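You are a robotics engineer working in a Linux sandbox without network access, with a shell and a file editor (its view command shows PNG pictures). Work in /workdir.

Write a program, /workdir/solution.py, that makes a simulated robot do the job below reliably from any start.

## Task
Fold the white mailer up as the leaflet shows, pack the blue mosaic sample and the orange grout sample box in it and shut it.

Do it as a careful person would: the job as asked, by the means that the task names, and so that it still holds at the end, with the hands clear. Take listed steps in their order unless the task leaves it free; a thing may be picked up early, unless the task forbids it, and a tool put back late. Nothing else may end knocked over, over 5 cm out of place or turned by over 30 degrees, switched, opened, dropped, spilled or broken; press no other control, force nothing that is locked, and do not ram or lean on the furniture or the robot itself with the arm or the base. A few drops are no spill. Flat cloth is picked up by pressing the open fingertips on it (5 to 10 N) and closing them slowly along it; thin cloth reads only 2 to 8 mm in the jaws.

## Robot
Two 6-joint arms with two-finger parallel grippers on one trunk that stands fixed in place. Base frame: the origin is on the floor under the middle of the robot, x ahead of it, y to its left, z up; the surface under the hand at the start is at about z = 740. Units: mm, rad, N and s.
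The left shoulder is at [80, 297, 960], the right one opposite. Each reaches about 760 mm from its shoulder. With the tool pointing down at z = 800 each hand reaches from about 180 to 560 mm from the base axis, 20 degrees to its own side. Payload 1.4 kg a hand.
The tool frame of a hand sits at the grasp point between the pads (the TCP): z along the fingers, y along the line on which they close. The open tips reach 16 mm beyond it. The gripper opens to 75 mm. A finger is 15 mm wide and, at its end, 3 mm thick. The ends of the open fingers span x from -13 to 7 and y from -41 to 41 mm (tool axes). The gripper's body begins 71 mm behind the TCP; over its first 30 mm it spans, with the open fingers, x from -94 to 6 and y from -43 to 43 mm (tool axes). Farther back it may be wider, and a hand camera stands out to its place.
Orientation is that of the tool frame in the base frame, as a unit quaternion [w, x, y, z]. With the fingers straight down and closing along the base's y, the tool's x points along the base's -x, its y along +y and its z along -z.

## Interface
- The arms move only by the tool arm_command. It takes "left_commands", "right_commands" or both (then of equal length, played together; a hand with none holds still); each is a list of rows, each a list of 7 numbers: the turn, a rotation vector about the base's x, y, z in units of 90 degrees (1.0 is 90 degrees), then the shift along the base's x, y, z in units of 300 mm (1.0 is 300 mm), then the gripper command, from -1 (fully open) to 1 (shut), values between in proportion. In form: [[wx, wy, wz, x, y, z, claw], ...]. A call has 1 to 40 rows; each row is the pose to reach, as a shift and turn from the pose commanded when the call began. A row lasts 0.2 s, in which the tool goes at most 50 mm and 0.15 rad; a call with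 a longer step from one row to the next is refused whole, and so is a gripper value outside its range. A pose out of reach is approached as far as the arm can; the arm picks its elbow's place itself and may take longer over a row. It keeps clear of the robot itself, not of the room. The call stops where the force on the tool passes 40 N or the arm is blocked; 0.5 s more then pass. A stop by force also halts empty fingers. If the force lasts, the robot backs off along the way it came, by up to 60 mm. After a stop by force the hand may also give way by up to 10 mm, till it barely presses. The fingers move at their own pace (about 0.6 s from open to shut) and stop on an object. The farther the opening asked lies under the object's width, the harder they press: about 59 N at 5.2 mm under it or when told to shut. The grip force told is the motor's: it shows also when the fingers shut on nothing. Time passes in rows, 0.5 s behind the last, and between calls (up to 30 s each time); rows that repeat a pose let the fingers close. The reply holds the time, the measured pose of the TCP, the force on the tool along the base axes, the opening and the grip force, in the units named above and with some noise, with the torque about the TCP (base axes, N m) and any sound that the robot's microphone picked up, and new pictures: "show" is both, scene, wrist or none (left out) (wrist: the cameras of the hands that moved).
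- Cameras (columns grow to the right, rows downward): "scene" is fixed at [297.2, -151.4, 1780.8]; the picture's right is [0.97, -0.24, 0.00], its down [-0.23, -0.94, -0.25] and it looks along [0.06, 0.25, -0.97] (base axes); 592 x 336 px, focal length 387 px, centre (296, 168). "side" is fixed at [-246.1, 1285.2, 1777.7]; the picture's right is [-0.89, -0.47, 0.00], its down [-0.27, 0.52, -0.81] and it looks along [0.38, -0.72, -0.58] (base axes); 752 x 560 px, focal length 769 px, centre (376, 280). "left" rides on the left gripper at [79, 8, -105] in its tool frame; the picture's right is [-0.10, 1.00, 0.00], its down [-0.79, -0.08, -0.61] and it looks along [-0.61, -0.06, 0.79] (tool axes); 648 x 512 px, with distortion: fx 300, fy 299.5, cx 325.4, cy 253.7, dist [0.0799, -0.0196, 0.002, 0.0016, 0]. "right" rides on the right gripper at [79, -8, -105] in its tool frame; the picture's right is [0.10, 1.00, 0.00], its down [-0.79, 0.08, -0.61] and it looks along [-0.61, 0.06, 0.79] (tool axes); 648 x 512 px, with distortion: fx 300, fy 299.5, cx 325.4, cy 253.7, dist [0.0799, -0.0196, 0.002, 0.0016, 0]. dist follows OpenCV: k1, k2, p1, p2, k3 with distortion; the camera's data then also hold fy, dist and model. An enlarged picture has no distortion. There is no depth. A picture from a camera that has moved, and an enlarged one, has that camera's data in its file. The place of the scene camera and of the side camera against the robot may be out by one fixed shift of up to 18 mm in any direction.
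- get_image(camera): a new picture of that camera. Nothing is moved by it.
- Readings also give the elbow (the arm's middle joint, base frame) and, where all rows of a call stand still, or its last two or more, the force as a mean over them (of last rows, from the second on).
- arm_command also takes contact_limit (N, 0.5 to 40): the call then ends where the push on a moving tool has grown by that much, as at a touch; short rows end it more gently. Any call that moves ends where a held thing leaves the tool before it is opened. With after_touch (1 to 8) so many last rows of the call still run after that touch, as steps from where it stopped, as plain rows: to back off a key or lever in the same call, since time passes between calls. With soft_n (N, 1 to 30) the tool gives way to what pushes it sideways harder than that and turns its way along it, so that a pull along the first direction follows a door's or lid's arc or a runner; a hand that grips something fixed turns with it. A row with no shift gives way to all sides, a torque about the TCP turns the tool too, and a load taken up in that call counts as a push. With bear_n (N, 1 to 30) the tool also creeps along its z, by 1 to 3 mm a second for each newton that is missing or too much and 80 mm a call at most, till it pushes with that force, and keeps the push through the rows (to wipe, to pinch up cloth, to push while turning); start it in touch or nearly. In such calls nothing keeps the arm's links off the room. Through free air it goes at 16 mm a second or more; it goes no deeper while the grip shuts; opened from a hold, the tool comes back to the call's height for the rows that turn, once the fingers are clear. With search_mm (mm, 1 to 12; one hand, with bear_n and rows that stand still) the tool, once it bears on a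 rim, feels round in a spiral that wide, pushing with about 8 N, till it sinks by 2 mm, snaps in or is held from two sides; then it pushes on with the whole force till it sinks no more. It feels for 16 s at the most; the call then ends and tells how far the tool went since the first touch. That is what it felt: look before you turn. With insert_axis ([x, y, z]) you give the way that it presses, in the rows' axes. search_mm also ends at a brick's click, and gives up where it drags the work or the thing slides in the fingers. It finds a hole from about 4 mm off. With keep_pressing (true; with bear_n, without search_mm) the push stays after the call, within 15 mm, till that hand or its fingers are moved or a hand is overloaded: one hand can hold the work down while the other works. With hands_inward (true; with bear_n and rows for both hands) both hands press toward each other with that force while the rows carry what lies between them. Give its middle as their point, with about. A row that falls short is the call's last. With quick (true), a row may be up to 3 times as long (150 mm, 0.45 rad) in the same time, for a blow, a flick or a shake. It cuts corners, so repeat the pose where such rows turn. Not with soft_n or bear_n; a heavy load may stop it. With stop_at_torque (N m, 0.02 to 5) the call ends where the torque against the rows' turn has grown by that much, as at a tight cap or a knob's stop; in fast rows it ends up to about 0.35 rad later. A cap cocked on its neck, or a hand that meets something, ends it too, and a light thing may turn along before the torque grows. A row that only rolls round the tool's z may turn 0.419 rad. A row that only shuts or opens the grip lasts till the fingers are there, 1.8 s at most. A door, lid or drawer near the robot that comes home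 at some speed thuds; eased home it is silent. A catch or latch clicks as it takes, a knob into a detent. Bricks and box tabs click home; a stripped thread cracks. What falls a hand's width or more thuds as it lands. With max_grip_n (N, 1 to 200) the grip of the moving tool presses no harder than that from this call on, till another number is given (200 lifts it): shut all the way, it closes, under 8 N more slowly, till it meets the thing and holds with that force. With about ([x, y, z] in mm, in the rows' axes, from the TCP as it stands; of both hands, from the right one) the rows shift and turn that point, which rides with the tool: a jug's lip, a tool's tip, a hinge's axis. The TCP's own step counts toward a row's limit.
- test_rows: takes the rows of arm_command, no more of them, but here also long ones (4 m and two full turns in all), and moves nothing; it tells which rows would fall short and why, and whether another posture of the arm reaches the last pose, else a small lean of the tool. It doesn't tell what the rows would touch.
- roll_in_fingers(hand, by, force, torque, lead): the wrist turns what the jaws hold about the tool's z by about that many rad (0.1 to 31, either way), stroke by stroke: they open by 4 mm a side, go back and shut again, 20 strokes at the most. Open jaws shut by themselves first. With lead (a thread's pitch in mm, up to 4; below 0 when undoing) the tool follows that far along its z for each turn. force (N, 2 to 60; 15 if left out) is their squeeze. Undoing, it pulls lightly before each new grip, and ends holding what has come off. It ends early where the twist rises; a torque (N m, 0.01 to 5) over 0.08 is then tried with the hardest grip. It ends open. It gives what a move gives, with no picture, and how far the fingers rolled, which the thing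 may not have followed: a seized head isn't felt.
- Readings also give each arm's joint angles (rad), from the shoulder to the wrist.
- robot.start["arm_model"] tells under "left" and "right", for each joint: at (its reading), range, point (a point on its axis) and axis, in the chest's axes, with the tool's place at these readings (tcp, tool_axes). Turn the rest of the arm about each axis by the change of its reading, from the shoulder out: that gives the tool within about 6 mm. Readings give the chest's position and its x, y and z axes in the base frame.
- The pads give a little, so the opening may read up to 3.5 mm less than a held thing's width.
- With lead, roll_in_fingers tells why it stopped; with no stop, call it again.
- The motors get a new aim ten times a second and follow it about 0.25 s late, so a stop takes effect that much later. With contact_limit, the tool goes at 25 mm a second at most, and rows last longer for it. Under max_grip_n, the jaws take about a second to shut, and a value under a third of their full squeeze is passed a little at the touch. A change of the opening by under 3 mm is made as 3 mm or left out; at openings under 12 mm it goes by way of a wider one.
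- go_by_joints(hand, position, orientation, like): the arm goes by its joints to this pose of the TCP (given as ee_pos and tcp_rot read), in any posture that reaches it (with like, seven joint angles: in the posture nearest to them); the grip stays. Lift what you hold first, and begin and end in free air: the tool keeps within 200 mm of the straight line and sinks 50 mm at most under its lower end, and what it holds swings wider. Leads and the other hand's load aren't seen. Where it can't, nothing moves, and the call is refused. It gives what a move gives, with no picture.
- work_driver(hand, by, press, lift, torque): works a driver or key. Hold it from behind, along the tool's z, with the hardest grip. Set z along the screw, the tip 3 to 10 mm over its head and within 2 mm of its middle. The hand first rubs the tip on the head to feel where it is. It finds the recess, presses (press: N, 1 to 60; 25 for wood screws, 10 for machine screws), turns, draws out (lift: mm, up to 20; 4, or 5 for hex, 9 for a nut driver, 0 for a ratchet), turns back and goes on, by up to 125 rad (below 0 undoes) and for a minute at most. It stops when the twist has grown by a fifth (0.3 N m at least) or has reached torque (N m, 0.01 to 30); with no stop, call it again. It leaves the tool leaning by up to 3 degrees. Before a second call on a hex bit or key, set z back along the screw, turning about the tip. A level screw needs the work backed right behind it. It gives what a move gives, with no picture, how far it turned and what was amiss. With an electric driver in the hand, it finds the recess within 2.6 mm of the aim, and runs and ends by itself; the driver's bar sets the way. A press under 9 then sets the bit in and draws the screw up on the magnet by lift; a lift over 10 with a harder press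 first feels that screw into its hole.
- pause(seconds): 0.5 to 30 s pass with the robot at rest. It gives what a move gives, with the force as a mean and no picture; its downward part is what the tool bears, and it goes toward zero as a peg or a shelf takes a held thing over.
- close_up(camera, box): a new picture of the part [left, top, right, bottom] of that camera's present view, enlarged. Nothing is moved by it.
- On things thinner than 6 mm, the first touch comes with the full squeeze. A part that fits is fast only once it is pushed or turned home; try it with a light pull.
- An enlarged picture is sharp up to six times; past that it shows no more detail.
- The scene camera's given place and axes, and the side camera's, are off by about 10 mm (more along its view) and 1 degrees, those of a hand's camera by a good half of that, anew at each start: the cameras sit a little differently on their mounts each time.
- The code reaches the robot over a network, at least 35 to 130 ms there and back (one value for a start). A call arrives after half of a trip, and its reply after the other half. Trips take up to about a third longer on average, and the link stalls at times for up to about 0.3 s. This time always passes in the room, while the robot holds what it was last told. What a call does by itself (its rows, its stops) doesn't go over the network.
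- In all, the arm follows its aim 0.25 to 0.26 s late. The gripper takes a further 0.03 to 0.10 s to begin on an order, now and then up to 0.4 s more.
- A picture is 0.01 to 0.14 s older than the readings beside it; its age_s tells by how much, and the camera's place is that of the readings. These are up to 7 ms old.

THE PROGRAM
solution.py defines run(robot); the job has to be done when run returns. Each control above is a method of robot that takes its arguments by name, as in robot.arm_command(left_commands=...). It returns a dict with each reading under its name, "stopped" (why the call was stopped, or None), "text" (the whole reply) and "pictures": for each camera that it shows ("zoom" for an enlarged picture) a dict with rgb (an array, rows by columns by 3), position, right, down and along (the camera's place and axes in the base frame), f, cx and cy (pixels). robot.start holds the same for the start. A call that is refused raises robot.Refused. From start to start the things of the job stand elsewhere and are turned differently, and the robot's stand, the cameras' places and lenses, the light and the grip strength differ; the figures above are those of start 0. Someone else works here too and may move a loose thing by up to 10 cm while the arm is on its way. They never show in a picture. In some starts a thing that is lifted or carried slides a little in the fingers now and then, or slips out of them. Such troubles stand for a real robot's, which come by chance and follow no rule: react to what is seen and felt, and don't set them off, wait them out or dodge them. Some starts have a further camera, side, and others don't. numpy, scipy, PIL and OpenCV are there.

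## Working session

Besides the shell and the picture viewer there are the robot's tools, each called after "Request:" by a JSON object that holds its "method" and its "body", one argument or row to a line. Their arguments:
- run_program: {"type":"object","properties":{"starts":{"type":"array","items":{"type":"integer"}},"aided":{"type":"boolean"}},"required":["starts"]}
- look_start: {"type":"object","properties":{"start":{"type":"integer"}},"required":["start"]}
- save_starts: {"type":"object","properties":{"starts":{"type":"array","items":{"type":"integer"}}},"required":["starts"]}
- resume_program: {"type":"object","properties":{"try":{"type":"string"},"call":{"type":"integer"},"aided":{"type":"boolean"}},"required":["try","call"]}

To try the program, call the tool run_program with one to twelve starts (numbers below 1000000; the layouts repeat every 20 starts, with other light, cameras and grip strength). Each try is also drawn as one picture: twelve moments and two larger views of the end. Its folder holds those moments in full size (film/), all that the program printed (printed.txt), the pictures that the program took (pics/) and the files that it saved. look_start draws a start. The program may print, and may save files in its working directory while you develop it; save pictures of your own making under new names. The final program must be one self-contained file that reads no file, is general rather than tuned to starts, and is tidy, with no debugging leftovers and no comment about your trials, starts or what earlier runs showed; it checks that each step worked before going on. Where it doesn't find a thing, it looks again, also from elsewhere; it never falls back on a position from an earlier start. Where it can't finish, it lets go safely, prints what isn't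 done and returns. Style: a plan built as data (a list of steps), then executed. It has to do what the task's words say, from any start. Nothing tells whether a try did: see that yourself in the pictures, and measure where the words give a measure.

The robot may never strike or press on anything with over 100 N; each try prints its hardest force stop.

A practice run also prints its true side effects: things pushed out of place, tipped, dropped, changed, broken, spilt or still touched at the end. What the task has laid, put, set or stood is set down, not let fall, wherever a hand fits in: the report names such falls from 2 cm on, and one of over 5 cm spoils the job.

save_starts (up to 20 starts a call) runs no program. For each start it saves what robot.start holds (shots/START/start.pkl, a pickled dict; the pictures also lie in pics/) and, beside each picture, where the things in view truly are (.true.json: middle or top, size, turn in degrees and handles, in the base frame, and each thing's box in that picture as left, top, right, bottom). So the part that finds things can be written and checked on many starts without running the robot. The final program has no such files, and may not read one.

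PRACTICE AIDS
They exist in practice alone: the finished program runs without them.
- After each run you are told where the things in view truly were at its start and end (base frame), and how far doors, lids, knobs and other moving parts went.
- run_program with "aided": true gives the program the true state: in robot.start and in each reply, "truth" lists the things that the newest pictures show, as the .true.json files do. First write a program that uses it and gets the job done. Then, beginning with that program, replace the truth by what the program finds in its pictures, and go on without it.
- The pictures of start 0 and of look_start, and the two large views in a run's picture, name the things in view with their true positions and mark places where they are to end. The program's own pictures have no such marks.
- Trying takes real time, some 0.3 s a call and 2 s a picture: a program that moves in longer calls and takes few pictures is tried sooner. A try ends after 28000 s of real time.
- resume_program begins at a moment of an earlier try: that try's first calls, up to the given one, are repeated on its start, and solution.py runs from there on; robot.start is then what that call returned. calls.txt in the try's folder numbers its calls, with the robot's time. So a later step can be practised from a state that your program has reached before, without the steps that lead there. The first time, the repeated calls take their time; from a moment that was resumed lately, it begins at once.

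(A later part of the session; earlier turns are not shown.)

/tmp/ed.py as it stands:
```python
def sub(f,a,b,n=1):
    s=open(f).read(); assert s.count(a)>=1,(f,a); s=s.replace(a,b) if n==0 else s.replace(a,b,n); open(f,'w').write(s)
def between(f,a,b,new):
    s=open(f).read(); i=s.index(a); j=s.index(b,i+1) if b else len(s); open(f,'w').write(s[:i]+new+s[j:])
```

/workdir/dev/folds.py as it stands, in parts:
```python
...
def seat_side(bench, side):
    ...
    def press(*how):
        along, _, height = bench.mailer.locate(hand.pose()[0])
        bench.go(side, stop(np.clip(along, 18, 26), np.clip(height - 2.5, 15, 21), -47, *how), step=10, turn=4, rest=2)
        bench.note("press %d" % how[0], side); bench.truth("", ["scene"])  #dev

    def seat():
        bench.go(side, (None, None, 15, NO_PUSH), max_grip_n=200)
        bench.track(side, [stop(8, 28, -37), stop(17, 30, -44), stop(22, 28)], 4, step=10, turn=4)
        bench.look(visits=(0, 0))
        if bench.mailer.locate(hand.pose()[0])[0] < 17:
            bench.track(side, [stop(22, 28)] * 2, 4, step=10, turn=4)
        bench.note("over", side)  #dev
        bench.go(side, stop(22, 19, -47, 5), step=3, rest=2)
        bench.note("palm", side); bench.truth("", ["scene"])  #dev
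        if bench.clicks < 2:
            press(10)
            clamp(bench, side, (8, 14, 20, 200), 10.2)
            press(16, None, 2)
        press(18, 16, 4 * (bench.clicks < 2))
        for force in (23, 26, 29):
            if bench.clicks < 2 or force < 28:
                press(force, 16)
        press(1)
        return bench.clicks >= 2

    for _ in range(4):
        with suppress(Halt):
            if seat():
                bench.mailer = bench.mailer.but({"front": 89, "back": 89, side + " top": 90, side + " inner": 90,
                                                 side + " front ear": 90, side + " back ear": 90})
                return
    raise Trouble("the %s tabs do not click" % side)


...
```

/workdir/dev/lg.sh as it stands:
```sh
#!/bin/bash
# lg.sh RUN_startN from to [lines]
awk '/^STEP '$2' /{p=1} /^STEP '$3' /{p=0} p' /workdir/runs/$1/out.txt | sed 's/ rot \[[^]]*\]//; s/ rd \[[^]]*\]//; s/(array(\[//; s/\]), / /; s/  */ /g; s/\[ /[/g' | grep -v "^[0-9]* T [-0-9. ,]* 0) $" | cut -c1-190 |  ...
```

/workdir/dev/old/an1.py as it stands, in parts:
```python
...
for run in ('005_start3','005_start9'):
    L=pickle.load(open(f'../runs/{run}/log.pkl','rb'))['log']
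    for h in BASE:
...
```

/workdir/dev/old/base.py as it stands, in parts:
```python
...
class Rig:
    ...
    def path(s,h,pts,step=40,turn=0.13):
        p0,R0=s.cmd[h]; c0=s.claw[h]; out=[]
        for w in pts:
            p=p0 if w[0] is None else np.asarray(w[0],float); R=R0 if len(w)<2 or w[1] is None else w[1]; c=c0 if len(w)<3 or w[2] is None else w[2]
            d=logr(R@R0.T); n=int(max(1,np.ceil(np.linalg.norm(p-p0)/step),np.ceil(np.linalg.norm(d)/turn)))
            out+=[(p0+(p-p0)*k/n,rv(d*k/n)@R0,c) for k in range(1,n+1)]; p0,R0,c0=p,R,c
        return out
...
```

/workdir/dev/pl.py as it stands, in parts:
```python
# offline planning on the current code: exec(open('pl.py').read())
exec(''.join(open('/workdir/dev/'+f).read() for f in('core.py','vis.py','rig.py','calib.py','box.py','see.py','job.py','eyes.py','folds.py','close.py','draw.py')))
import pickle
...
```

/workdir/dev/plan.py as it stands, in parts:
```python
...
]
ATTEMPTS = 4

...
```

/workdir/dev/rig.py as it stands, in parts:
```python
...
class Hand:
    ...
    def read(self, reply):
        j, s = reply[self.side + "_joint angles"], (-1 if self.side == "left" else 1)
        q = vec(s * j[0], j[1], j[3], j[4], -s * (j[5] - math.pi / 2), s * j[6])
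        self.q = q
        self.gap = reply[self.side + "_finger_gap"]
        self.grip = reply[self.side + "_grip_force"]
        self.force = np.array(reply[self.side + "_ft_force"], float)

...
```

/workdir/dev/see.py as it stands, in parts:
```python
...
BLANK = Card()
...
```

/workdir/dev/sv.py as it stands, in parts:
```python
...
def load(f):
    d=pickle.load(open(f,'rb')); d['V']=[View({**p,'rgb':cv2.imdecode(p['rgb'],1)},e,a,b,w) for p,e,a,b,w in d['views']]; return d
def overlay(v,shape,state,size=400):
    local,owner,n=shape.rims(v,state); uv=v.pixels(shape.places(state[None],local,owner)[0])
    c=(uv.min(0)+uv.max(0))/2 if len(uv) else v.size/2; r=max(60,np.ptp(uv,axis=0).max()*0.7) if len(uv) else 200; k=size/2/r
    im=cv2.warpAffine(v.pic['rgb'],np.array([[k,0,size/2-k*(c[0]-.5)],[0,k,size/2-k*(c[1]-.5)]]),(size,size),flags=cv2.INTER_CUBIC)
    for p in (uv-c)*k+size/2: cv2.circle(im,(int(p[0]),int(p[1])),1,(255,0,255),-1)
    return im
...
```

```bash
cd /workdir/dev; cat close.py
```

```text
# ---------------------------------------------------------------- packing and shutting

# (lean, ahead) of the grasps on a sample; only the first leaves the hand room under the lid.
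GRASPS = [(-25, -8), (-10, -2), (5, 5), (15, 16), (25, 26)]


class Grasp:
    """How a hand holds a sample by its long sides: its lean, and how far its tips lie ahead of the middle and over the foot."""

    def __init__(self, lean, ahead):
        self.lean, self.ahead, self.over = lean, ahead, 6.5

    def pose(self, state, lift=0.0, roll=0.0):
        """The hand's pose for a sample that lies as in state, lifted by so much."""
        spot = Mailer(state[:3])
        return spot.at(self.ahead, 0, state[3] - TABLE + self.over + lift), spot.axes(self.lean, roll, 180)

    def state(self, tip, R):
        heading = math.degrees(math.atan2(-R[0, 1], R[1, 1]))
        return vec(*(tip - rz(heading) @ vec(self.ahead, 0, 0))[:2], heading, tip[2] - self.over)


def is_packed(bench, name):
    """Whether the sample lies on its part of the floor, clear of the tuck flap and the wings."""
    kind, state = SAMPLES[name], bench.samples[name]
    x, y, z = bench.mailer.locate(state[[0, 1, 3]])
    reach = np.abs(rz(state[2] - bench.mailer.place[2])) @ kind.size / 2
    return x - reach[0] > -60 and x + reach[0] < 67 and abs(y - kind.across) < 15 and z < 12


def pick(bench, side, name):
    """Takes a sample with the first grasp that has room, just over whatever it lies on, and lifts it a little."""
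    hand, kind, state = bench.hands[side], SAMPLES[name], bench.samples[name]
    jaws = kind.size[1] + 17
    turns_ = sorted((0, 180, -180), key=lambda turn: abs(state[2] + turn - 60))
    way, roll, turn = bench.choose(side, product(GRASPS, (0, 8, -8), turns_), lambda way, roll, turn: [
        (*Grasp(*way).pose(state + (0, 0, turn, 0), lift, roll), jaws, bench.mailer) for lift in (0, 30, 60)], ("samples", "floor"), 6)
    grasp, state = Grasp(*way), state + (0, 0, turn, 0)
    bench.fly(side, *grasp.pose(state, 60, roll), jaws)
    for lifts in ((60, 24), (24, 2)):
        state = bench.spot_sample(side, name, state)
        if state is None:
            raise Trouble("the %s is not where it was" % name)
        bench.samples[name] = state
        bench.go(side, *[grasp.pose(state, lift, roll) for lift in lifts], step=10)
        bench.settle(side)
    if not bench.touch(side, DOWN, 32, 4, 2):
        raise Trouble("nothing is felt under the %s" % name)
    bench.note("board %.1f" % state[3], side)  #dev
    state[3] = hand.pose()[0][2] - 6 * abs(sind(grasp.lean)) - jaws / 2 * abs(sind(roll))
    bench.go(side, grasp.pose(state, 0, roll))
    bench.settle(side)
    bench.go(side, (None, None, 0), rest=5, max_grip_n=kind.grip)
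    bench.note("sample grip", side)  #dev
    if abs(hand.gap - kind.size[1]) > 5:
        raise Trouble("the %s is not between the fingers" % name)
    bench.load = side, grasp
    bring(bench, side, name, grasp.pose(state, 25, roll))


def bring(bench, side, name, *poses, step=25):
    """Carries the sample through these poses of the hand."""
    hand, kind = bench.hands[side], SAMPLES[name]
    try:
        bench.go(side, *[(*pose, None, kind.weight * UP) for pose in poses], step=step, tries=0)
    finally:
        bench.samples[name] = bench.load[1].state(*hand.pose())
    if abs(hand.gap - kind.size[1]) > 6:
        raise Trouble("the %s has slipped out" % name)


def set_down(bench, side, name, state, lifts):
    """Lowers the sample by these stages till it lies as in state, and lets go."""
    grasp = bench.load[1]
    for lift in lifts:
        bring(bench, side, name, grasp.pose(state, lift), step=15)
        bench.settle(side)
    bench.go(side, (*grasp.pose(state, -0.5), None, NO_PUSH), step=4, rest=2)
    bench.note("set down", side)  #dev
    bench.let_go(side, SAMPLES[name].size[1] + 12, rz(state[2]) @ vec(-12, 0, 85))
    bench.forget(side)
    bench.samples[name] = state


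def pack(bench, side, name):
    """Carries a sample low up to the mailer, lifts it over the wall and sets it down on the floor.

    One that could only be had with an awkward grasp is first put down in the open and taken anew."""
    across, clear = SAMPLES[name].across, 78

    def spot(x, y, z):
        return vec(*bench.mailer.at(x, y, 0)[:2], bench.mailer.place[2], TABLE + z)

    if bench.attempt and not bench.load:
        bench.seek_sample(side, name, vec(*bench.samples[name][:2], TABLE + 8))
        if is_packed(bench, name):
            return
    for _ in range(2):
        if not bench.load:
            pick(bench, side, name)
        grasp, (x, y, heading, _) = bench.load[1], bench.samples[name]
        beside = bench.mailer.locate(vec(x, y, 0))[1] < -150
        if not beside:
            bring(bench, side, name, grasp.pose(vec(x, y, heading, TABLE + clear)))
        height = bench.samples[name][3] - TABLE + 5
        if grasp.lean == GRASPS[0][0]:
            break
        set_down(bench, side, name, vec(min(bench.board[0] + 165, 500), bench.board[1], 80, TABLE), (height, 10))
    else:
        raise Trouble("the %s cannot be taken so that it goes in" % name)
    if beside:
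        bring(bench, side, name, grasp.pose(spot(0, -195, height)), grasp.pose(spot(-10, -170, clear)))
    bench.look(visits=(0, 0))
    bring(bench, side, name, *[grasp.pose(spot(x, across, clear)) for x in (-15, 4)])
    seen = bench.spot_sample(side, name, bench.samples[name], 8)
    if seen is not None:
        slid = bench.samples[name] - seen
        back = slid[:2] @ bench.mailer.way(1, 0, 0)[:2]
        grasp.ahead += back * (abs(back) > 4)
        grasp.over += min(slid[3], 8) * (slid[3] > 4)
    bench.note("over the box %s" % vars(grasp), side); bench.truth("over", ["scene"])  #dev
    set_down(bench, side, name, spot(4, across, CARD), (72, 10))
    seen = bench.spot_sample(side, name, bench.samples[name])
    bench.look()
    if seen is not None:
        bench.samples[name] = seen
    if seen is None or not is_packed(bench, name):
        raise Trouble("the %s does not lie in its place" % name)


def pin_wall(bench, side):
    """Holds the mailer down with the fingertips on top of that side wall."""
    mailer, s = bench.mailer, SIGN[side]
    spot = mailer.at(0, s * 100, 67)
    R = mailer.axes(*bench.choose(side, product((0, -15), (s * 30, s * 38), (180, 180 + s * 30, 180 + s * 60)), lambda *option: [
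        (spot, mailer.axes(*option), 0, mailer.but({"lid": a})) for a in (0, 30, 60)], [side + " " + name for name in ("outer", "top", "inner")]))
    bench.approach(side, spot + 30 * UP, R, 0)
    spot = bench.mailer.at(0, s * 100, 67)
    bench.go(side, (spot + 6 * UP,), step=15)
    bench.settle(side)
    bench.go(side, (spot, None, None, mailer.way(0, -2 * s, -20)), rest=2)
    bench.note("pin", side)  #dev
    if bench.hands[side].pose()[0][2] < spot[2] - 8:
        raise Trouble("the %s wall is not under the fingers" % side)


def fold_wing(bench, side):
    """One finger pushes the wing round while the other backs the lid, so far that the wing springs back only to square."""
    bench.look()
    mailer, name = bench.mailer, side + " wing"
    crease, first = Crease(mailer, name), mailer.angles[name]

    def stop(angle, lean, yaw):
        stage = mailer.but({name: angle})
        forward, inward = crease.ray(90 - yaw), crease.ray(180 - yaw)
        R = frame(sind(lean) * inward - cosd(lean) * crease.along, cosd(lean) * inward + sind(lean) * crease.along)
        pusher = crease.at(199, 40, angle, -2) - forward * np.interp(angle, (40, 100), (3.5, 0))
        gap = max(0, (pusher - crease.origin) @ crease.up + np.interp(angle, (95, 115), (6, 1.5)))
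        force = folding(stage, name, 40)
        backing = -min(0, force @ crease.up) * crease.up
        return pusher - forward * gap / 2, R, gap, wrench((forward * gap / 2, force), (-forward * gap / 2, backing)), stage

    def entry(*option):
        tip, R, gap = stop(first, *option)[:3]
        wider = 10 * (first > 20)
        tip = tip - 13 * crease.ray(first + 90) - wider / 2 * crease.up
        return tip - (45 + wider) * R[:, 2], tip, R, gap + wider

    angles = [a for a in (10, 30, 50, 70, 90, 105, 120, 135, 147, 157) if a > first + 3]
    option = bench.choose(side, product((55, 62, 48), (0, 6, -6, 12)), lambda *option: [
        (tip, R, gap, stage) for tip, R, gap, _, stage in (stop(a, *option) for a in angles[::-2])]
        + [(tip, *entry(*option)[2:], mailer) for tip in entry(*option)[:2]], (name, "lid"), 16)
    outside, behind, R, gap = entry(*option)
    bench.fly(side, outside, R, gap, max_grip_n=200)
    bench.go(side, (behind,), step=20, rest=0)
    bench.track(side, [stop(a, *option)[:4] for a in angles], 2, step=12)
    bench.wait(5)
    bench.note("wing", side); bench.truth("wing", ["scene"])  #dev
    tip, R, gap, _, _ = stop(100, *option)
    bench.go(side, (stop(135, *option)[0], R, stop(135, *option)[2], NO_PUSH), (tip, R, gap + 14), step=12)
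    bench.go(side, (tip - 60 * R[:, 2],), step=20, rest=0)
    bench.look({name: 95}, rivals=[{name: first}])
    if bench.mailer.angles[name] < 86:
        raise Trouble("the %s does not stay in" % name)


def flap_stop(mailer, angle, lid, along, lean, flip, torque=0.0):
    """The stop of a hand that holds the flap at that angle and bears down along the lid."""
    stage = mailer.but({"flap": angle, "lid": lid})
    crease = Crease(stage, "flap")
    tip, twist = crease.at(along, 36, angle), torque * cross(crease.out, crease.up)
    push = wrench((crease.at(along, 0) - tip, -6 * crease.out - crease.up * torque / 124)) + np.r_[0, 0, 0, twist]
    return tip, crease.axes(angle - 90, lean, flip), None, push, stage


def take_flap(bench, side, later=()):
    """Steadies the lid by its tuck flap, with room to turn to the later (flap, lid) angles; a hand that held it before lets go."""
    hand, mailer, s = bench.hands[side], bench.mailer, SIGN[side]
    now, lid = mailer.angles["flap"], mailer.angles["lid"]
    option = bench.choose(side, product((s * 66, s * 73), (s * 62, s * 72, s * 80, s * 88, s * 50), (-1, 1)), lambda *option: [
        (tip - back * R[:, 2], R, CARD, stage) for back in (0, 50)
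        for tip, R, _, _, stage in (flap_stop(mailer, *key, *option) for key in [(now, lid), *later * (back == 0)])],
        ("flap",), 22)
    tip, R = flap_stop(mailer, now, lid, *option)[:2]
    bench.fly(side, tip - 50 * R[:, 2], R, 46)
    bench.go(side, (tip,), step=20)
    bench.settle(side)
    bench.go(side, (None, None, 0), rest=3, max_grip_n=200)
    bench.note("flap grip", side)  #dev
    if hand.gap < 1:
        raise Trouble("the flap is not between the fingers")
    if bench.flap_hold:
        leave_flap(bench, OTHER[side])
    bench.flap_hold = side, option
    bench.go(side, flap_stop(mailer, now, lid, *option)[:4])


def leave_flap(bench, side):
    if bench.flap_hold:
        bench.go(side, (None, None, None, NO_PUSH), rest=0)
        bench.let_go(side, 30, -60 * bench.hands[side].pose()[1][:, 2])
        bench.forget(side)


def fold_flap(bench, side):
    """Turns the tuck flap in the jaws, only so far that it stays springy and holds the lid later."""
    mailer = bench.mailer
    spring, angles = Crease(mailer, "flap").stiffness, [a for a in range(8, 129, 20) if a > mailer.angles["flap"]]
    take_flap(bench, side, [(a, -a / 8) for a in angles[::-2]])
    option = bench.flap_hold[1]
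    bench.go(side, *[flap_stop(mailer, a, -a / 8, *option, spring * (17 + 0.4 * a))[:4] for a in angles], step=12, turn=5)
    bench.wait(6)
    bench.note("flap", side); bench.truth("flap", ["scene"])  #dev
    bench.go(side, *[flap_stop(mailer, a, (60 - a) / 6, *option, spring * (a - 75))[:4] for a in (105, 90, 75)], step=12, turn=5)
    leave_flap(bench, side)
    bench.look({"flap": 75, "lid": -2})
    if bench.mailer.angles["flap"] < 62:
        raise Trouble("the flap does not stay folded")


def astride(mailer, slope, lean):
    """Tool axes with the jaws across the lid's front crease; the finger nearer the robot stands lower by slope degrees."""
    crease = Crease(mailer, "flap")
    return crease.axes(crease.angle_of(mailer.way(cosd(slope), 0, sind(slope))), lean, -1)


def tip_lid(bench, side):
    """Pushes the lid half way down, so that its wings enter and it stays leaning over the mailer."""
    mailer = bench.mailer
    upright = 90 - mailer.angles["back"]

    def stop(angle, lean):
        stage = mailer.but({"lid": angle + upright})
        R = astride(mailer, max(0, angle - 20), lean)
        return tip_on(stage, "lid", 0, 103, R), R, 0, folding(stage, "lid", 103), stage

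    first = mailer.angles["lid"] - upright
    angles = [a for a in (8, 16, 24, 32, 40) if a > first] + [48]
    lean, = bench.choose(side, product((-45, -52, -38)), lambda lean: [
        (tip, R, 0, stage) for tip, R, _, _, stage in (stop(a, lean) for a in (first, *angles))], ("lid", "flap"), 22)
    tip, R = stop(first - 7, lean)[:2]
    bench.fly(side, tip - 55 * R[:, 2], R, 0)
    bench.go(side, (tip,), step=20, rest=0)
    bench.track(side, [stop(a, lean)[:4] for a in angles], 2.5, step=12)
    bench.wait(3)
    bench.go(side, *[(*stop(a, lean)[:3], NO_PUSH) for a in (36, 22)], step=12, rest=0)
    bench.let_go(side, 0, 50 * UP)
    bench.look({"lid": 26 + upright})
    if bench.mailer.angles["lid"] - upright < 15:
        raise Trouble("the lid does not lean over the mailer")


def shut_lid(bench, side):
    """One finger tucks the flap in behind the front wall while the other leads the lid down and then presses it home."""
    hand, mailer = bench.hands[side], bench.mailer
    upright, rest = 90 - mailer.angles["back"], mailer.angles["flap"]

    def stop(lid, flap, press, lean):
        stage = mailer.but({"lid": lid + upright, "flap": 90 if press else flap})
        crease = Crease(stage, "flap")
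        reach = 28 if press else np.clip((3 - 36 * cosd(lid + flap)) / cosd(lid), 10, 28)
        first, second = crease.at(0, -reach, 0, -CARD / 2), crease.at(0, 36, flap, -CARD / 2)
        tucking = crease.ray(flap + 90) * crease.stiffness * min(1.3 * (flap - rest), flap - rest + 8) / 36
        leading = press or max(0, 4 * (lid - start[0]) + 30 - np.linalg.norm(tucking) * (36 + 124 * cosd(flap))) / (124 - reach)
        if press:
            second, tucking = first + mailer.way(-40 * cosd(flap), 0, 40 * sind(flap)), 0 * UP
        R, half = crease.axes(crease.angle_of(second - first) + 180, lean, -1), (second - first) / 2
        push = wrench((-half, crease.up * leading), (half, tucking))
        return first + half + 6 * abs(sind(lean)) * crease.ray(crease.angle_of(half) - 90), R, 2 * np.linalg.norm(half), push, stage

    start = mailer.angles["lid"] - upright, rest, 0
    course = [(start[0] + t * (54 - start[0]), rest + u * (113 - rest), 0) for t, u in ((0.2, 0.24), (0.4, 0.48), (0.6, 0.72), (0.8, 0.9), (1, 1))]
    course += [(59, 114, 0), (64, 114, 0), (68, 108, 0), (71, -20, 3), (75, 0, 3)]
    home = [(82, 10, 4), (88, 12, 5), (90, 12, 10), (90, 12, 16)]
    if start[0] > 70:
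        start, course, home = (min(start[0], 88), 10, 3), [], [key for key in home if key[0] >= min(start[0], 90)]
    lean, = bench.choose(side, product((-45, -52, -38)), lambda lean: [
        (tip, R, gap, stage) for tip, R, gap, _, stage in (stop(*key, lean) for key in [start, *course[::2], *home[::2]])], ("lid", "flap"), 22)
    tip, R, gap, _, _ = stop(*start, lean)
    bench.fly(side, tip + 35 * UP, R, gap + 4)
    bench.go(side, (tip + 8 * UP,), step=15)
    bench.settle(side)
    bench.track(side, [stop(*key, lean)[:4] for key in course[:-2]], 3.5, step=12, rest=1)
    bench.track(side, [stop(*key, lean)[:4] for key in course[-2:] + home], 2, step=12, rest=1)
    bench.wait(8)
    bench.note("lid pressed", side)  #dev
    bench.let_go(side, hand.gap, 60 * UP)
    bench.park(side)
    bench.look({"lid": 90 + upright}, 2, (1, 2))
    if bench.mailer.angles["lid"] - upright < 84:
        raise Trouble("the lid does not stay shut")
```

```bash
cd /workdir/dev; python3 - <<'E'
import sys; sys.path.insert(0,'/tmp')
from ed import *
sub('folds.py','''        for force in (23, 26, 29):
            if bench.clicks < 2 or force < 28:
                press(force, 16)
        press(1)
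''','''        with suppress(Halt):
            for force in (23, 26, 29):
                if bench.clicks < 2 or force < 28:
                    press(force, 16)
        press(1)
''')
sub('plan.py','ATTEMPTS = 4','ATTEMPTS = 6')
E
./lg.sh 083_start40 35 37 60 | cut -c1-200; for r in ../runs/083*; do grep -A12 'STEP 36' $r/out.txt | grep -E 'look' | cut -c1-150 | tail -1; done; grep -c 'ear did not come up' ../runs/08[23]*/out.txt ../runs/07[67]*/out.txt | tr '\n' ' ' | sed 's/..\/runs\///g; s/\/out.txt//g'; cat sv.py; python3 sv.py ../runs/083_start51/look_359.pkl
```

```text
STEP 35 lead the wings in call 629
 choose right 21 ('flap', (-45,))
644 t=851 look 3 145/226 [372.2 103.4 5.2] err [3.3 2.5 0.4] dbt 1.3 L=24(25)~1 LFE=86(90) LT=90(86) LI=33(93)
STEP 36 tuck the flap in and shut the lid call 644
 choose right 31 ('lid', (-45,))
663 lid pressed r tip [-54.9 -2.2 72. ] err [-1.2 -2.2 -2.3] F [-0.5 -3. -9.1] gap 39.6 grip 0.1
670 t=894 look 3 224/352 [370.3 100.7 5.4] err [1.3 -0.1 0.6] dbt 0.9 L=76(91)~1 Fl=93(89) LFE=86(90) LT=90(86) LI=33(93)
tuck the flap in and shut the lid: the lid does not stay shut
673 t=898 look 2 156/234 [372.2 101.6 5.1] err [3.3 0.8 0.3] dbt 1.5 L=73(91) Fl=93(89) LFE=86(90) LT=90(86) LI=33(93)
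 choose right 37 ('front', (-45,))
682 lid pressed r tip [-58.7 -3.2 72. ] err [-4.7 -3.2 -2.2] F [-0.5 -1.1 -12.8] gap 39.6 grip 0.1
689 t=935 look 3 217/313 [371.5 102. 5. ] err [2.5 2.2 0.2] dbt 0.9 L=87(91)~1 Fl=93(89) LFE=86(90) LT=90(86) LI=33(93)
694 T end -2.5, -2.2, -0.2 0) 
END 37 t=948 cpu 53
689 t=935 look 3 217/313 [371.5 102.    5. ] err [2.5 2.2 0.2] dbt 0.9 L=87(91)~1 Fl=93(89) LFE=86(90) LT=90(86) LI=33(93)
664 t=915 look 3 307/341 [373.1  99.3   5. ] err [0.3 0.7 0.4] dbt 1.0 L=90(91)~1 Fl=86(89) LI=58(92)
616 t=898 look 2 152/198 [376.5  86.8   4.8] err [ 3.2 -0.5  0.1] dbt 1.0 L=100(91)~1 RI=-13(88)
698 t=1008 look 3 190/222 [373.1 101.5   5.1] err [ 1.3  1.9 -0.4] dbt 0.9 L=109(91)~2 Fl=73(89) LT=90(86)
714 t=962 look 3 165/216 [373.3 102.    4.6] err [-2.1  1.6  0.2] dbt 0.9 L=90(91)~1 Fl=70(89) LT=90(86)
693 t=950 look 3 220/325 [371.9  98.2   4.3] err [0.6 1.4 0.8] dbt 1.0 L=103(91)~1 Fl=72(89)
658 t=921 look 3 256/335 [369.  100.2   5.2] err [-0.1 -0.6  1. ] dbt 0.9 L=90(91)~0 Fl=87(?) LI=46(92)
630 t=924 look 2 102/201 [375.  100.5   5. ] err [ 1.4 -0.7 -0.9] dbt 1.2 L=88(91)~3
669 t=948 look 3 213/256 [370.6  93.8   5.3] err [ 1.2 -2.2  0.4] dbt 0.9 L=109(91)~1 Fl=72(88) LT=90(86) LI=58(93) RT=90(95)
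733 t=1005 look 3 262/340 [374.5 102.2   4.9] err [0.4 1.3 0.3] dbt 0.9 L=111(91)~1 Fl=73(89) LT=90(86)
082_start42:0 082_start46:0 082_start50:0 082_start57:0 083_start40:0 083_start45:0 083_start47:0 083_start49:0 083_start51:0 083_start52:2 083_start53:0 083_start54:0 083_start55:0 083_start56:0 083_start58:0 083_start77:0 076_start21:0 076_start22:0 076_start24:0 076_start26:0 076_start28:0 076_start30:0 076_start37:0 076_start39:0 077_start22:0 077_start26:0 077_start30:0 077_start37:2 # sv.py files... : overlay of saved look/spot pickles -> /tmp/m.png
exec(open('/workdir/dev/pl.py').read())
import sys
def load(f):
    d=pickle.load(open(f,'rb')); d['V']=[View({**p,'rgb':cv2.imdecode(p['rgb'],1)},e,a,b,w) for p,e,a,b,w in d['views']]; return d
def overlay(v,shape,state,size=400):
    local,owner,n=shape.rims(v,state); uv=v.pixels(shape.places(state[None],local,owner)[0])
    c=(uv.min(0)+uv.max(0))/2 if len(uv) else v.size/2; r=max(60,np.ptp(uv,axis=0).max()*0.7) if len(uv) else 200; k=size/2/r
    im=cv2.warpAffine(v.pic['rgb'],np.array([[k,0,size/2-k*(c[0]-.5)],[0,k,size/2-k*(c[1]-.5)]]),(size,size),flags=cv2.INTER_CUBIC)
    for p in (uv-c)*k+size/2: cv2.circle(im,(int(p[0]),int(p[1])),1,(255,0,255),-1)
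    return im
if __name__=='__main__' and len(sys.argv)>1:
    ims=[]
    for f in sys.argv[1:]:
        d=load(f); sh=SAMPLES[d['name']] if 'name' in d else BLANK
        if 'name' in d: sh.screen=mailer_of(d['mailer'])
        ims+=[overlay(v,sh,d['state']) for v in d['V']]
    ims+=[ims[0]*0]*(-len(ims)%3); cv2.imwrite('/tmp/m.png',np.vstack([np.hstack(ims[i:i+3]) for i in range(0,len(ims),3)])[...,::-1])
```

```bash
cd /workdir/dev; cat see.py
```

```text
# ---------------------------------------------------------------- seeing

NAMES = list(PANELS)


def turns(axis, degrees):
    return Rotation.from_rotvec(np.outer(np.radians(degrees), axis)).as_matrix()


def branch(name):
    """The panels that turn with this one."""
    return [NAMES.index(name)] + [k for child in NAMES if PANELS[child][0] == name for k in branch(child)]


def slot(name):
    """Where a crease's angle stands in the mailer's state."""
    return NAMES.index(name) + 2


def state_of(mailer):
    return np.r_[mailer.place, [mailer.angles[name] for name in NAMES[1:]]]


def mailer_of(state):
    return Mailer(state[:3], zip(NAMES[1:], state[3:]))


def grid(state, ranges):
    """States round this one; ranges maps an index of the state to (reach, step)."""
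    axes = [step * np.arange(-int(reach / step), int(reach / step) + 1) for reach, step in ranges.values()]
    states = np.tile(state, (math.prod(map(len, axes)), 1))
    states[:, list(ranges)] += np.stack(np.meshgrid(*axes), -1).reshape(len(states), -1)
    return states


class View:
    """A picture, where it was taken from (give or take doubt mm), and the balls and the blind pixels that hide things in it."""

    def __init__(self, pic, eye, axes, balls, doubt, blind=np.zeros((1, 1))):
        self.pic, self.eye, self.axes, self.doubt, self.blind, self.cache = pic, eye, axes, doubt, blind, {}
        self.size = vec(*pic["rgb"].shape[1::-1])
        balls = balls[np.linalg.norm(balls[:, :3] - eye, axis=1) > balls[:, 3] + 12]
        self.centres, self.radii = balls[:, :3] - eye, balls[:, 3]

    def pixels(self, points):
        return project(self.pic, (points - self.eye) @ self.axes)

    def shows(self, points):
        ways = points - self.eye
        far, uv = np.linalg.norm(ways, axis=1)[:, None], self.pixels(points)
        along = ways / far @ self.centres.T
        hidden = (along > 0) & (along < far + self.radii) & ((self.centres ** 2).sum(1) - along ** 2 < self.radii ** 2)
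        within = (ways @ self.axes[:, 2] > 25) & (uv > 5).all(1) & (uv < self.size - 5).all(1)
        return within & ~hidden.any(1) & (sample(self.blind, uv, 0) == 0)

    def normals(self, points, along, outward):
        uv = self.pixels(points)
        n = (self.pixels(points + along) - uv)[:, ::-1] * [1, -1]
        return n * (np.sign(((self.pixels(points + outward) - uv) * n).sum(1)) / (np.linalg.norm(n, axis=1) + 1e-9))[:, None]

    def slopes(self, tint):
        """The gradient of a mix of the colours' logarithms; shading cancels in it."""
        if tint not in self.cache:
            mix = np.log(cv2.GaussianBlur(self.pic["rgb"].astype(np.float32), (0, 0), 0.8) + 10) @ np.float32(tint)
            self.cache[tint] = cv2.Sobel(mix, -1, 1, 0) / 8, cv2.Sobel(mix, -1, 0, 1) / 8
        return self.cache[tint]

    def steps(self, tint, uv, n):
        gx, gy = (sample(g, uv) for g in self.slopes(tint))
        return gx * n[..., 0] + gy * n[..., 1] - 1.2 * np.abs(gx * n[..., 1] - gy * n[..., 0])

    def step_maps(self, tint, radius):
        """For 16 directions: how clear a step lies within radius of each pixel, from 0 to 255."""
        if (tint, radius) not in self.cache:
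            if radius:
                disc = cv2.getStructuringElement(cv2.MORPH_ELLIPSE, (2 * radius + 1,) * 2)
                maps = [cv2.blur(cv2.dilate(m, disc), (radius | 1,) * 2) for m in self.step_maps(tint, 0)]
            else:
                (gx, gy), ways = self.slopes(tint), [(cosd(a), sind(a)) for a in np.arange(0, 360, 22.5)]
                maps = [np.clip((gx * c + gy * s - np.abs(gx * s - gy * c) - 0.012) * 7000, 0, 255).astype(np.uint8) for c, s in ways]
            self.cache[tint, radius] = np.array(maps)
        return self.cache[tint, radius]

    def support(self, tint, uv, n, radius):
        sector = np.round(np.arctan2(n[..., 1], n[..., 0]) * 8 / math.pi).astype(int) % 16
        u, v = (np.clip(uv[..., i], 0, self.size[i] - 1).astype(int) for i in (0, 1))
        return self.step_maps(tint, int(np.clip(round(radius), 1, 30)))[sector, v, u] / 255


class Shape:
    """A thing whose rims show as steps of colour. Its state begins with x, y and heading."""
    tint, parts = (1, 0, -1), 1

    def places(self, states, local, owner):
        R, t = self.posed(states)
        points = np.empty((len(states), len(local), 3))
        for k in np.unique(owner):
            points[:, owner == k] = local[owner == k] @ R[:, k].transpose(0, 2, 1) + t[:, k, None]
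        return points

    def scores(self, views, state, states, slop, parts=None):
        """How well each of the states, which lie round state, explains the views; slop is in mm."""
        total = np.zeros(len(states))
        for view in views:
            local, owner, n = self.rims(view, state)
            mine = np.flatnonzero(np.isin(owner, range(self.parts) if parts is None else parts))
            stride = len(mine) * len(states) // 1500000 + 1
            local, owner, n = (a[mine[::stride]] for a in (local, owner, n))
            if len(local):
                scale = view.pic["f"] / np.median((self.places(state[None], local, owner)[0] - view.eye) @ view.axes[:, 2])
                uv = view.pixels(self.places(states, local, owner))
                total += stride * (view.support(self.tint, uv, n, scale * math.hypot(slop, 0.6 * view.doubt)) - 0.35).sum(1)
        return total

    def leverage(self, view, state):
        """The rim points' pixels, normals and parts, and how far they move with each part of the state and a shift of the camera."""
        local, owner, n = self.rims(view, state)
        points = self.places(state + 0.05 * np.vstack([np.zeros(len(state)), np.eye(len(state))]), local, owner)
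        uv = view.pixels(np.concatenate([points, points[0] + 0.05 * np.eye(3)[:, None]]))
        return uv[0], n, owner, ((uv[1:] - uv[0]) * n).sum(2).T / 0.05

    @staticmethod
    def information(view, J, weights):
        """What weighted rim points tell of the state, with the camera's own error taken out."""
        H = J.T @ (J * weights[:, None])
        gain = np.linalg.solve(H[-3:, -3:] + np.eye(3) / view.doubt ** 2, H[-3:, :-3]).T
        return H[:-3, :-3] - gain @ H[-3:, :-3], gain

    def refine(self, views, prior, spread, state):
        """Fits the state to the nearest steps."""
        shifts = np.zeros((len(views), 3))
        for reach in (6, 4, 3, 2.5, 2):
            H, g, counts, parts = np.diag(spread ** -2.0), (prior - state) / spread ** 2, np.zeros((2, self.parts)), []
            for view, shift in zip(views, shifts):
                uv, n, owner, J = self.leverage(view, state)
                s = (J[:, -3:] @ shift)[:, None] + np.arange(-reach, reach + 0.01, 0.5)
                steps = view.steps(self.tint, uv[:, None] + s[..., None] * n[:, None], n[:, None])
                rows, k = np.arange(len(s)), np.argmax(np.minimum(steps, 0.06 + 0.2 * steps) * (1 - 0.4 * np.linspace(-1, 1, s.shape[1]) ** 2), 1)
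                inside, k = (k > 0) & (k < s.shape[1] - 1), np.clip(k, 1, s.shape[1] - 2)
                a, b, c = (steps[rows, k + i] for i in (-1, 0, 1))
                miss = s[rows, k] + 0.5 * np.clip(0.5 * (a - c) / np.minimum(a - 2 * b + c, -1e-4), -1, 1)
                found = inside * np.clip((b - 0.012) / 0.02, 0, 1) / (1 + ((miss - J[:, -3:] @ shift) / (0.6 * reach)) ** 4)
                weights = found / 1.5 ** 2
                part, gain = self.information(view, J, weights)
                pull = J.T @ (weights * miss)
                H, g = H + part, g + pull[:-3] - gain @ pull[-3:]
                counts += [np.bincount(owner, w, self.parts) for w in (None, found)]
                parts.append((J, weights, miss))
            change = np.linalg.solve(H, g)
            state = state + change
            for view, shift, (J, weights, miss) in zip(views, shifts, parts):
                K = J[:, -3:] * weights[:, None]
                shift[:] = np.linalg.solve(K.T @ J[:, -3:] + np.eye(3) / view.doubt ** 2, K.T @ (miss - J[:, :-3] @ change))
        return Fit(state, H, *counts)

    def home_in(self, views, state, reach, turn, parts=None):
        """The best place within reach mm and turn degrees, from coarse to fine."""
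        slop = 9
        while slop > 1.5:
            slop = np.clip(reach / 5, 1.5, 8)
            step, best = math.degrees(slop / self.radius), []
            for middle in grid(state, {2: (turn + 8, 16) if turn > 8 else (0, 1)}):
                states = grid(middle, {0: (reach, slop), 1: (reach, slop), 2: (min(turn, 8), min(step, 8))})
                merit = self.scores(views, middle, states, 0.8 * slop, parts) - 4 * ((states - state) ** 2)[:, :2].sum(1) / reach ** 2
                best.append((merit.max(), tuple(states[np.argmax(merit)])))
            state, reach, turn = vec(*max(best)[1]), 1.5 * slop, 1.5 * step
        return state


class Fit:
    """A fitted state, its information, and for each part how many rim points were sought and found."""

    def __init__(self, state, information, sought, found):
        self.state, self.information, self.sought, self.found = state, information, sought, found
        self.doubt, self.merit = np.sqrt(np.diag(np.linalg.inv(information))), (found - 0.35 * sought).sum()

    def seen(self, parts=slice(None), least=8, share=0.45):
        return self.found[parts].sum() >= max(least, share * self.sought[parts].sum())


def rim_points():
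    """Points round each panel on the flat blank: x, y, outward normal, panel, and whether they lie on a crease."""
    rows = []
    for k, (name, (_, _, _, outline)) in enumerate(PANELS.items()):
        creases = [(vec(*p), vec(*way)) for other, (parent, p, way, _) in PANELS.items() if parent and name in (other, parent)]
        for a, b, n in zip(np.array(outline, float), np.roll(outline, -1, 0), BORDERS[name][0]):
            count = int(np.linalg.norm(b - a) / 6)
            bent = any(abs((a - p) @ way) + abs((b - p) @ way) < 0.1 for p, way in creases)
            for x, y in (a + (b - a) * (i + 0.5) / count for i in range(count)):
                notch, tab = x < -126 and abs(y) < 11, abs(y) > 233 and 20 < abs(x) < 47
                if not (notch or tab or name.endswith("top") or name == "floor"):
                    rows.append((x, y, *n, k, bent))
    slots = product((-42, -34, -26, 26, 34, 42), (1, -1), ((99, -1), (94.6, 1)))
    return np.array(rows + [(x, s * y, 0, s * n, 0, False) for x, s, (y, n) in slots], float)


class Card(Shape):
    """The mailer: white faces against the warmer table and their own brown cut edges."""
    parts, radius = len(NAMES), 170
    rim = rim_points()
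    fences = np.array([np.resize(np.column_stack(BORDERS[name]), (7, 3)) for name in NAMES])

    def posed(self, states):
        R, t = [turns(UP, states[:, 2])], [np.column_stack([states[:, :2], np.full(len(states), TABLE)])]
        for name in NAMES[1:]:
            parent, point, way, _ = PANELS[name]
            R0, t0, hinge, angles = R[NAMES.index(parent)], t[NAMES.index(parent)], vec(*point, 1.5), states[:, slot(name)]
            R.append(R0 @ turns(cross(vec(*way, 0), UP), angles if np.ptp(angles) else angles[:1]))
            t.append(t0 + R0 @ hinge - R[-1] @ hinge)
        return np.stack(R, 1), np.stack(t, 1)

    def first_hits(self, R, t, eye, points, own=-1):
        """For rays from the eye through the points: where (1 at the point) each first meets a panel other than its own."""
        E, Q = np.einsum("pi,pij->pj", eye - t, R)[:, None], (points - t[:, None]) @ R
        share = (1.5 - E[..., 2]) / (Q[..., 2] - E[..., 2] + 1e-9)
        spot = E[..., :2] + share[..., None] * (Q - E)[..., :2]
        within = (spot @ self.fences[..., :2].transpose(0, 2, 1) - self.fences[:, None, :, 2]).max(2) < 0.8
        return np.where(within & (share > 0) & (np.arange(self.parts)[:, None] != own), share, np.inf).min(0)

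    def rims(self, view, state):
        """The rim points that should show a step: their places in their panels' frames, their panels, their normals in the picture."""
        (R,), (t,) = self.posed(state[None])
        owner, bent = self.rim[:, 4].astype(int), self.rim[:, 5] > 0
        F, shift = R[owner], t[owner]
        inner = np.einsum("ni,ni->n", view.eye - shift, F[:, :, 2]) > 1.5
        local = np.column_stack([self.rim[:, :2] + 1.5 * self.rim[:, 2:4] * bent[:, None], CARD * inner])
        points, outward = np.einsum("nij,nj->ni", F, local) + shift, np.einsum("nij,nj->ni", F[:, :, :2], self.rim[:, 2:4])
        along, back = np.cross(outward, F[:, :, 2]), view.eye - points
        far, across = np.linalg.norm(back, axis=1), np.cross(along, back)
        across *= (np.sign((across * outward).sum(1)) / (np.linalg.norm(across, axis=1) + 1e-9))[:, None]
        keep = view.shows(points) & ~(bent & inner) & (np.abs((along * back).sum(1)) < 0.92 * far)
        keep[keep] = self.first_hits(R, t, view.eye, (points - outward)[keep], owner[keep]) > 1 - 1 / far[keep]
        brown = ~bent & ((outward * back).sum(1) > 0.35 * far) | (owner == 0)
        keep[keep] = brown[keep] | np.isinf(self.first_hits(R, t, view.eye, (points + 3 * across)[keep], owner[keep]))
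        return local[keep], owner[keep], view.normals(points[keep], along[keep], across[keep])

    def fit(self, views, prior, moved, doubted=()):
        """Seeks the state round the prior: its place by moved mm, the doubted creases widely, the others a little."""
        spread = vec(moved, moved, moved / 3, *[10 if name in doubted else 0.01 if name.endswith(("outer", "top", "inner")) else 2 for name in NAMES[1:]])
        sure = [k for k in range(self.parts) if not any(k in branch(name) for name in doubted)]
        state = self.home_in(views, prior, 2.5 * moved, min(moved * 0.8, 40), sure)
        for share, slop in ((2.5, 3), (0.7, 1.5)):
            for name in sorted({"back", "lid", *doubted}, key=NAMES.index):
                pair = [slot(n) for n in (name, {"back": "lid", "lid": "flap"}.get(name, name))]
                states = grid(state, {k: (share * spread[k], slop / 2) for k in pair})
                state = states[np.argmax(self.scores(views, state, states, slop, branch(name)) - 1.5 * (((states - prior) / spread) ** 2).sum(1))]
        return self.refine(views, prior, spread, state)

    def sweep(self, views, state, name):
        """The state with that crease at its best angle of all."""
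        best = []
        for angle in range(0, 121, 15):
            middle = np.where(np.arange(len(state)) == slot(name), angle, state)
            states = grid(middle, {slot(name): (7.5, 1.5)})
            merit = self.scores(views, middle, states, 2, branch(name))
            best.append((merit.max(), tuple(states[np.argmax(merit)])))
        return vec(*max(best)[1])

    def explain(self, views, prior, moved, doubted):
        """Like fit, but seeks farther for the mailer, or for any panel, that is not where it should be."""
        fit, doubted = self.fit(views, prior, moved, doubted), list(doubted)
        if not fit.seen(least=40, share=0.55):
            other = self.fit(views, prior, 45, doubted)
            fit = other if other.merit > fit.merit + 15 else fit
        for k, name in enumerate(NAMES):
            if k and (fit.sought[k] >= 8 or name in doubted) and not fit.seen([k], 5, 0.4):
                other = self.fit(views, self.sweep(views, fit.state, name), 3, doubted + [name])
                if other.merit > fit.merit + 6 and other.seen(branch(name)):
                    fit, doubted = other, doubted + [name]
        return fit


BLANK = Card()


class Block(Shape):
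    """A sample, known by the outline of its coloured part; its state ends with the height of its foot."""
    radius, screen = 55, None

    def __init__(self, size, coloured, tint, grip, weight, across):
        self.size, self.tint, self.grip, self.weight, self.across = vec(*size), tint, grip, weight, across
        rows = []
        for k, i, j in product(range(3), (1, -1), (1, -1)):
            along, a, b = np.roll(np.eye(3), -k, 0) * [[1], [i], [j]]
            for s in np.arange(3.5, coloured[k] - 3, 4):
                rows.append([(a + b - along - UP) * coloured / 2 + size[2] * UP + s * along, along, a, b])
        self.rim = np.array(rows)

    def posed(self, states):
        return turns(UP, states[:, 2])[:, None], states[:, None, [0, 1, 3]]

    def rims(self, view, state):
        points, along, a, b = (self.rim @ rz(state[2]).T).transpose(1, 0, 2)
        points = points + state[[0, 1, 3]]
        facing = [(face * (view.eye - points)).sum(1) > 0 for face in (a, b)]
        keep = (facing[0] != facing[1]) & view.shows(points)
        if self.screen is not None:
            (R,), (t,) = BLANK.posed(state_of(self.screen)[None])
            for nearer in (0, 7):
                keep &= BLANK.first_hits(R, t, view.eye, points + nearer * unit(view.eye - points.mean(0)) * (1, 1, 0)) > 1
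        return self.rim[keep, 0], np.zeros(keep.sum(), int), view.normals(points[keep], along[keep], (a + b)[keep])

    def fit(self, views, prior, reach, turn, rise):
        state = self.home_in(views, prior, reach, turn)
        states = grid(state, {0: (6, 2), 1: (6, 2), 3: (1.5 * rise, 4)})
        state = states[np.argmax(self.scores(views, state, states, 1.5) - ((states[:, 3] - prior[3]) / 6) ** 2)]
        return self.refine(views, np.r_[state[:3], prior[3]], vec(10, 10, 10, rise), state)

    def search(self, views, middle):
        """The best fit within some 200 mm of that point."""
        tiles = grid(vec(*middle[:2], 0, middle[2]), {0: (130, 130), 1: (130, 130)})
        return max((self.fit(views, tile, 72, 82, 8) for tile in tiles), key=lambda fit: fit.merit)


SAMPLES = {"blue mosaic sample": Block((105, 50, 17), (100.6, 45.6, 0), (1, 0, -1), grip=30, weight=2.0, across=35),
           "orange grout sample box": Block((90, 46, 18), (90, 46, 18), (-1, 2, -1), grip=9, weight=0.5, across=-35)}


def dark_parts(pic):
    """The pixels that show the robot's dark body."""
    value = cv2.GaussianBlur(pic["rgb"].max(2), (0, 0), 1.5)
    return cv2.erode((value < 0.42 * np.percentile(value, 90)).astype(np.uint8), np.ones((9, 9)))


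def cover(side, q, gap, margin):
    """Balls that hide what an arm hides."""
    _, _, P, _ = chain(side, q)
    balls = np.vstack([arm_balls(side, q, gap), beads(P[2], P[1], 42, 8)])
    return balls + np.outer(margin + 0.25 * balls[:, 3], (0, 0, 0, 1))
```

```bash
cd /workdir/dev; cat pl.py; python3 - <<'E'
import sys; sys.argv=['x']
exec(open('/workdir/dev/sv.py').read())
ims=[]
for f in ['083_start51/look_359','083_start40/look_670','083_start77/look_733']:
    d=load('../runs/'+f+'.pkl'); ims+=[overlay(v,BLANK,d['state'],430) for v in d['V']][:3]
cv2.imwrite('/tmp/m.png',np.vstack([np.hstack(ims[i:i+3]) for i in range(0,len(ims),3)])[...,::-1])
E
```

```text
# offline planning on the current code: exec(open('pl.py').read())
exec(''.join(open('/workdir/dev/'+f).read() for f in('core.py','vis.py','rig.py','calib.py','box.py','see.py','job.py','eyes.py','folds.py','close.py','draw.py')))
import pickle
np.set_printoptions(precision=1,suppress=True,linewidth=200)
class _F: start=pickle.load(open('/workdir/shots/3/start.pkl','rb'))
g=Bench(_F); g.leaflet=640
def bal(side,tip,R,jaws):
    q=g.hands[side].posture(tip,R); return g.balls(side,q,jaws) if slack(q)>=0 else None
def worst(side,poses,touch=(),other=None,floor=-1e9):
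    w=(1e9,'')
    for p in poses:
        w=min(w,g.margin(side,*p,touch,other))
        if w[0]<floor: break
    return round(float(w[0]),1),w[1]
def pic(m,arms,az=150,el=28,text='',**k):
    return draw(m,{s:(g.hands[s].posture(t,R),j) for s,(t,R,j) in arms.items()},az,el,text=text,**k)
sh=lambda n:n.replace('left ','l ').replace('right ','r ')[:10]
def best(side,opts,poses,touch,other=None):
    b=(-999,'',None)
    for o in opts:
        r=worst(side,poses(*o),touch,other,b[0])
        if r[0]>b[0]: b=(*r,o)
    return b
E4=lambda e,sides=('left','right'):{a+' '+b+' ear':e for a in sides for b in('front','back')}
```

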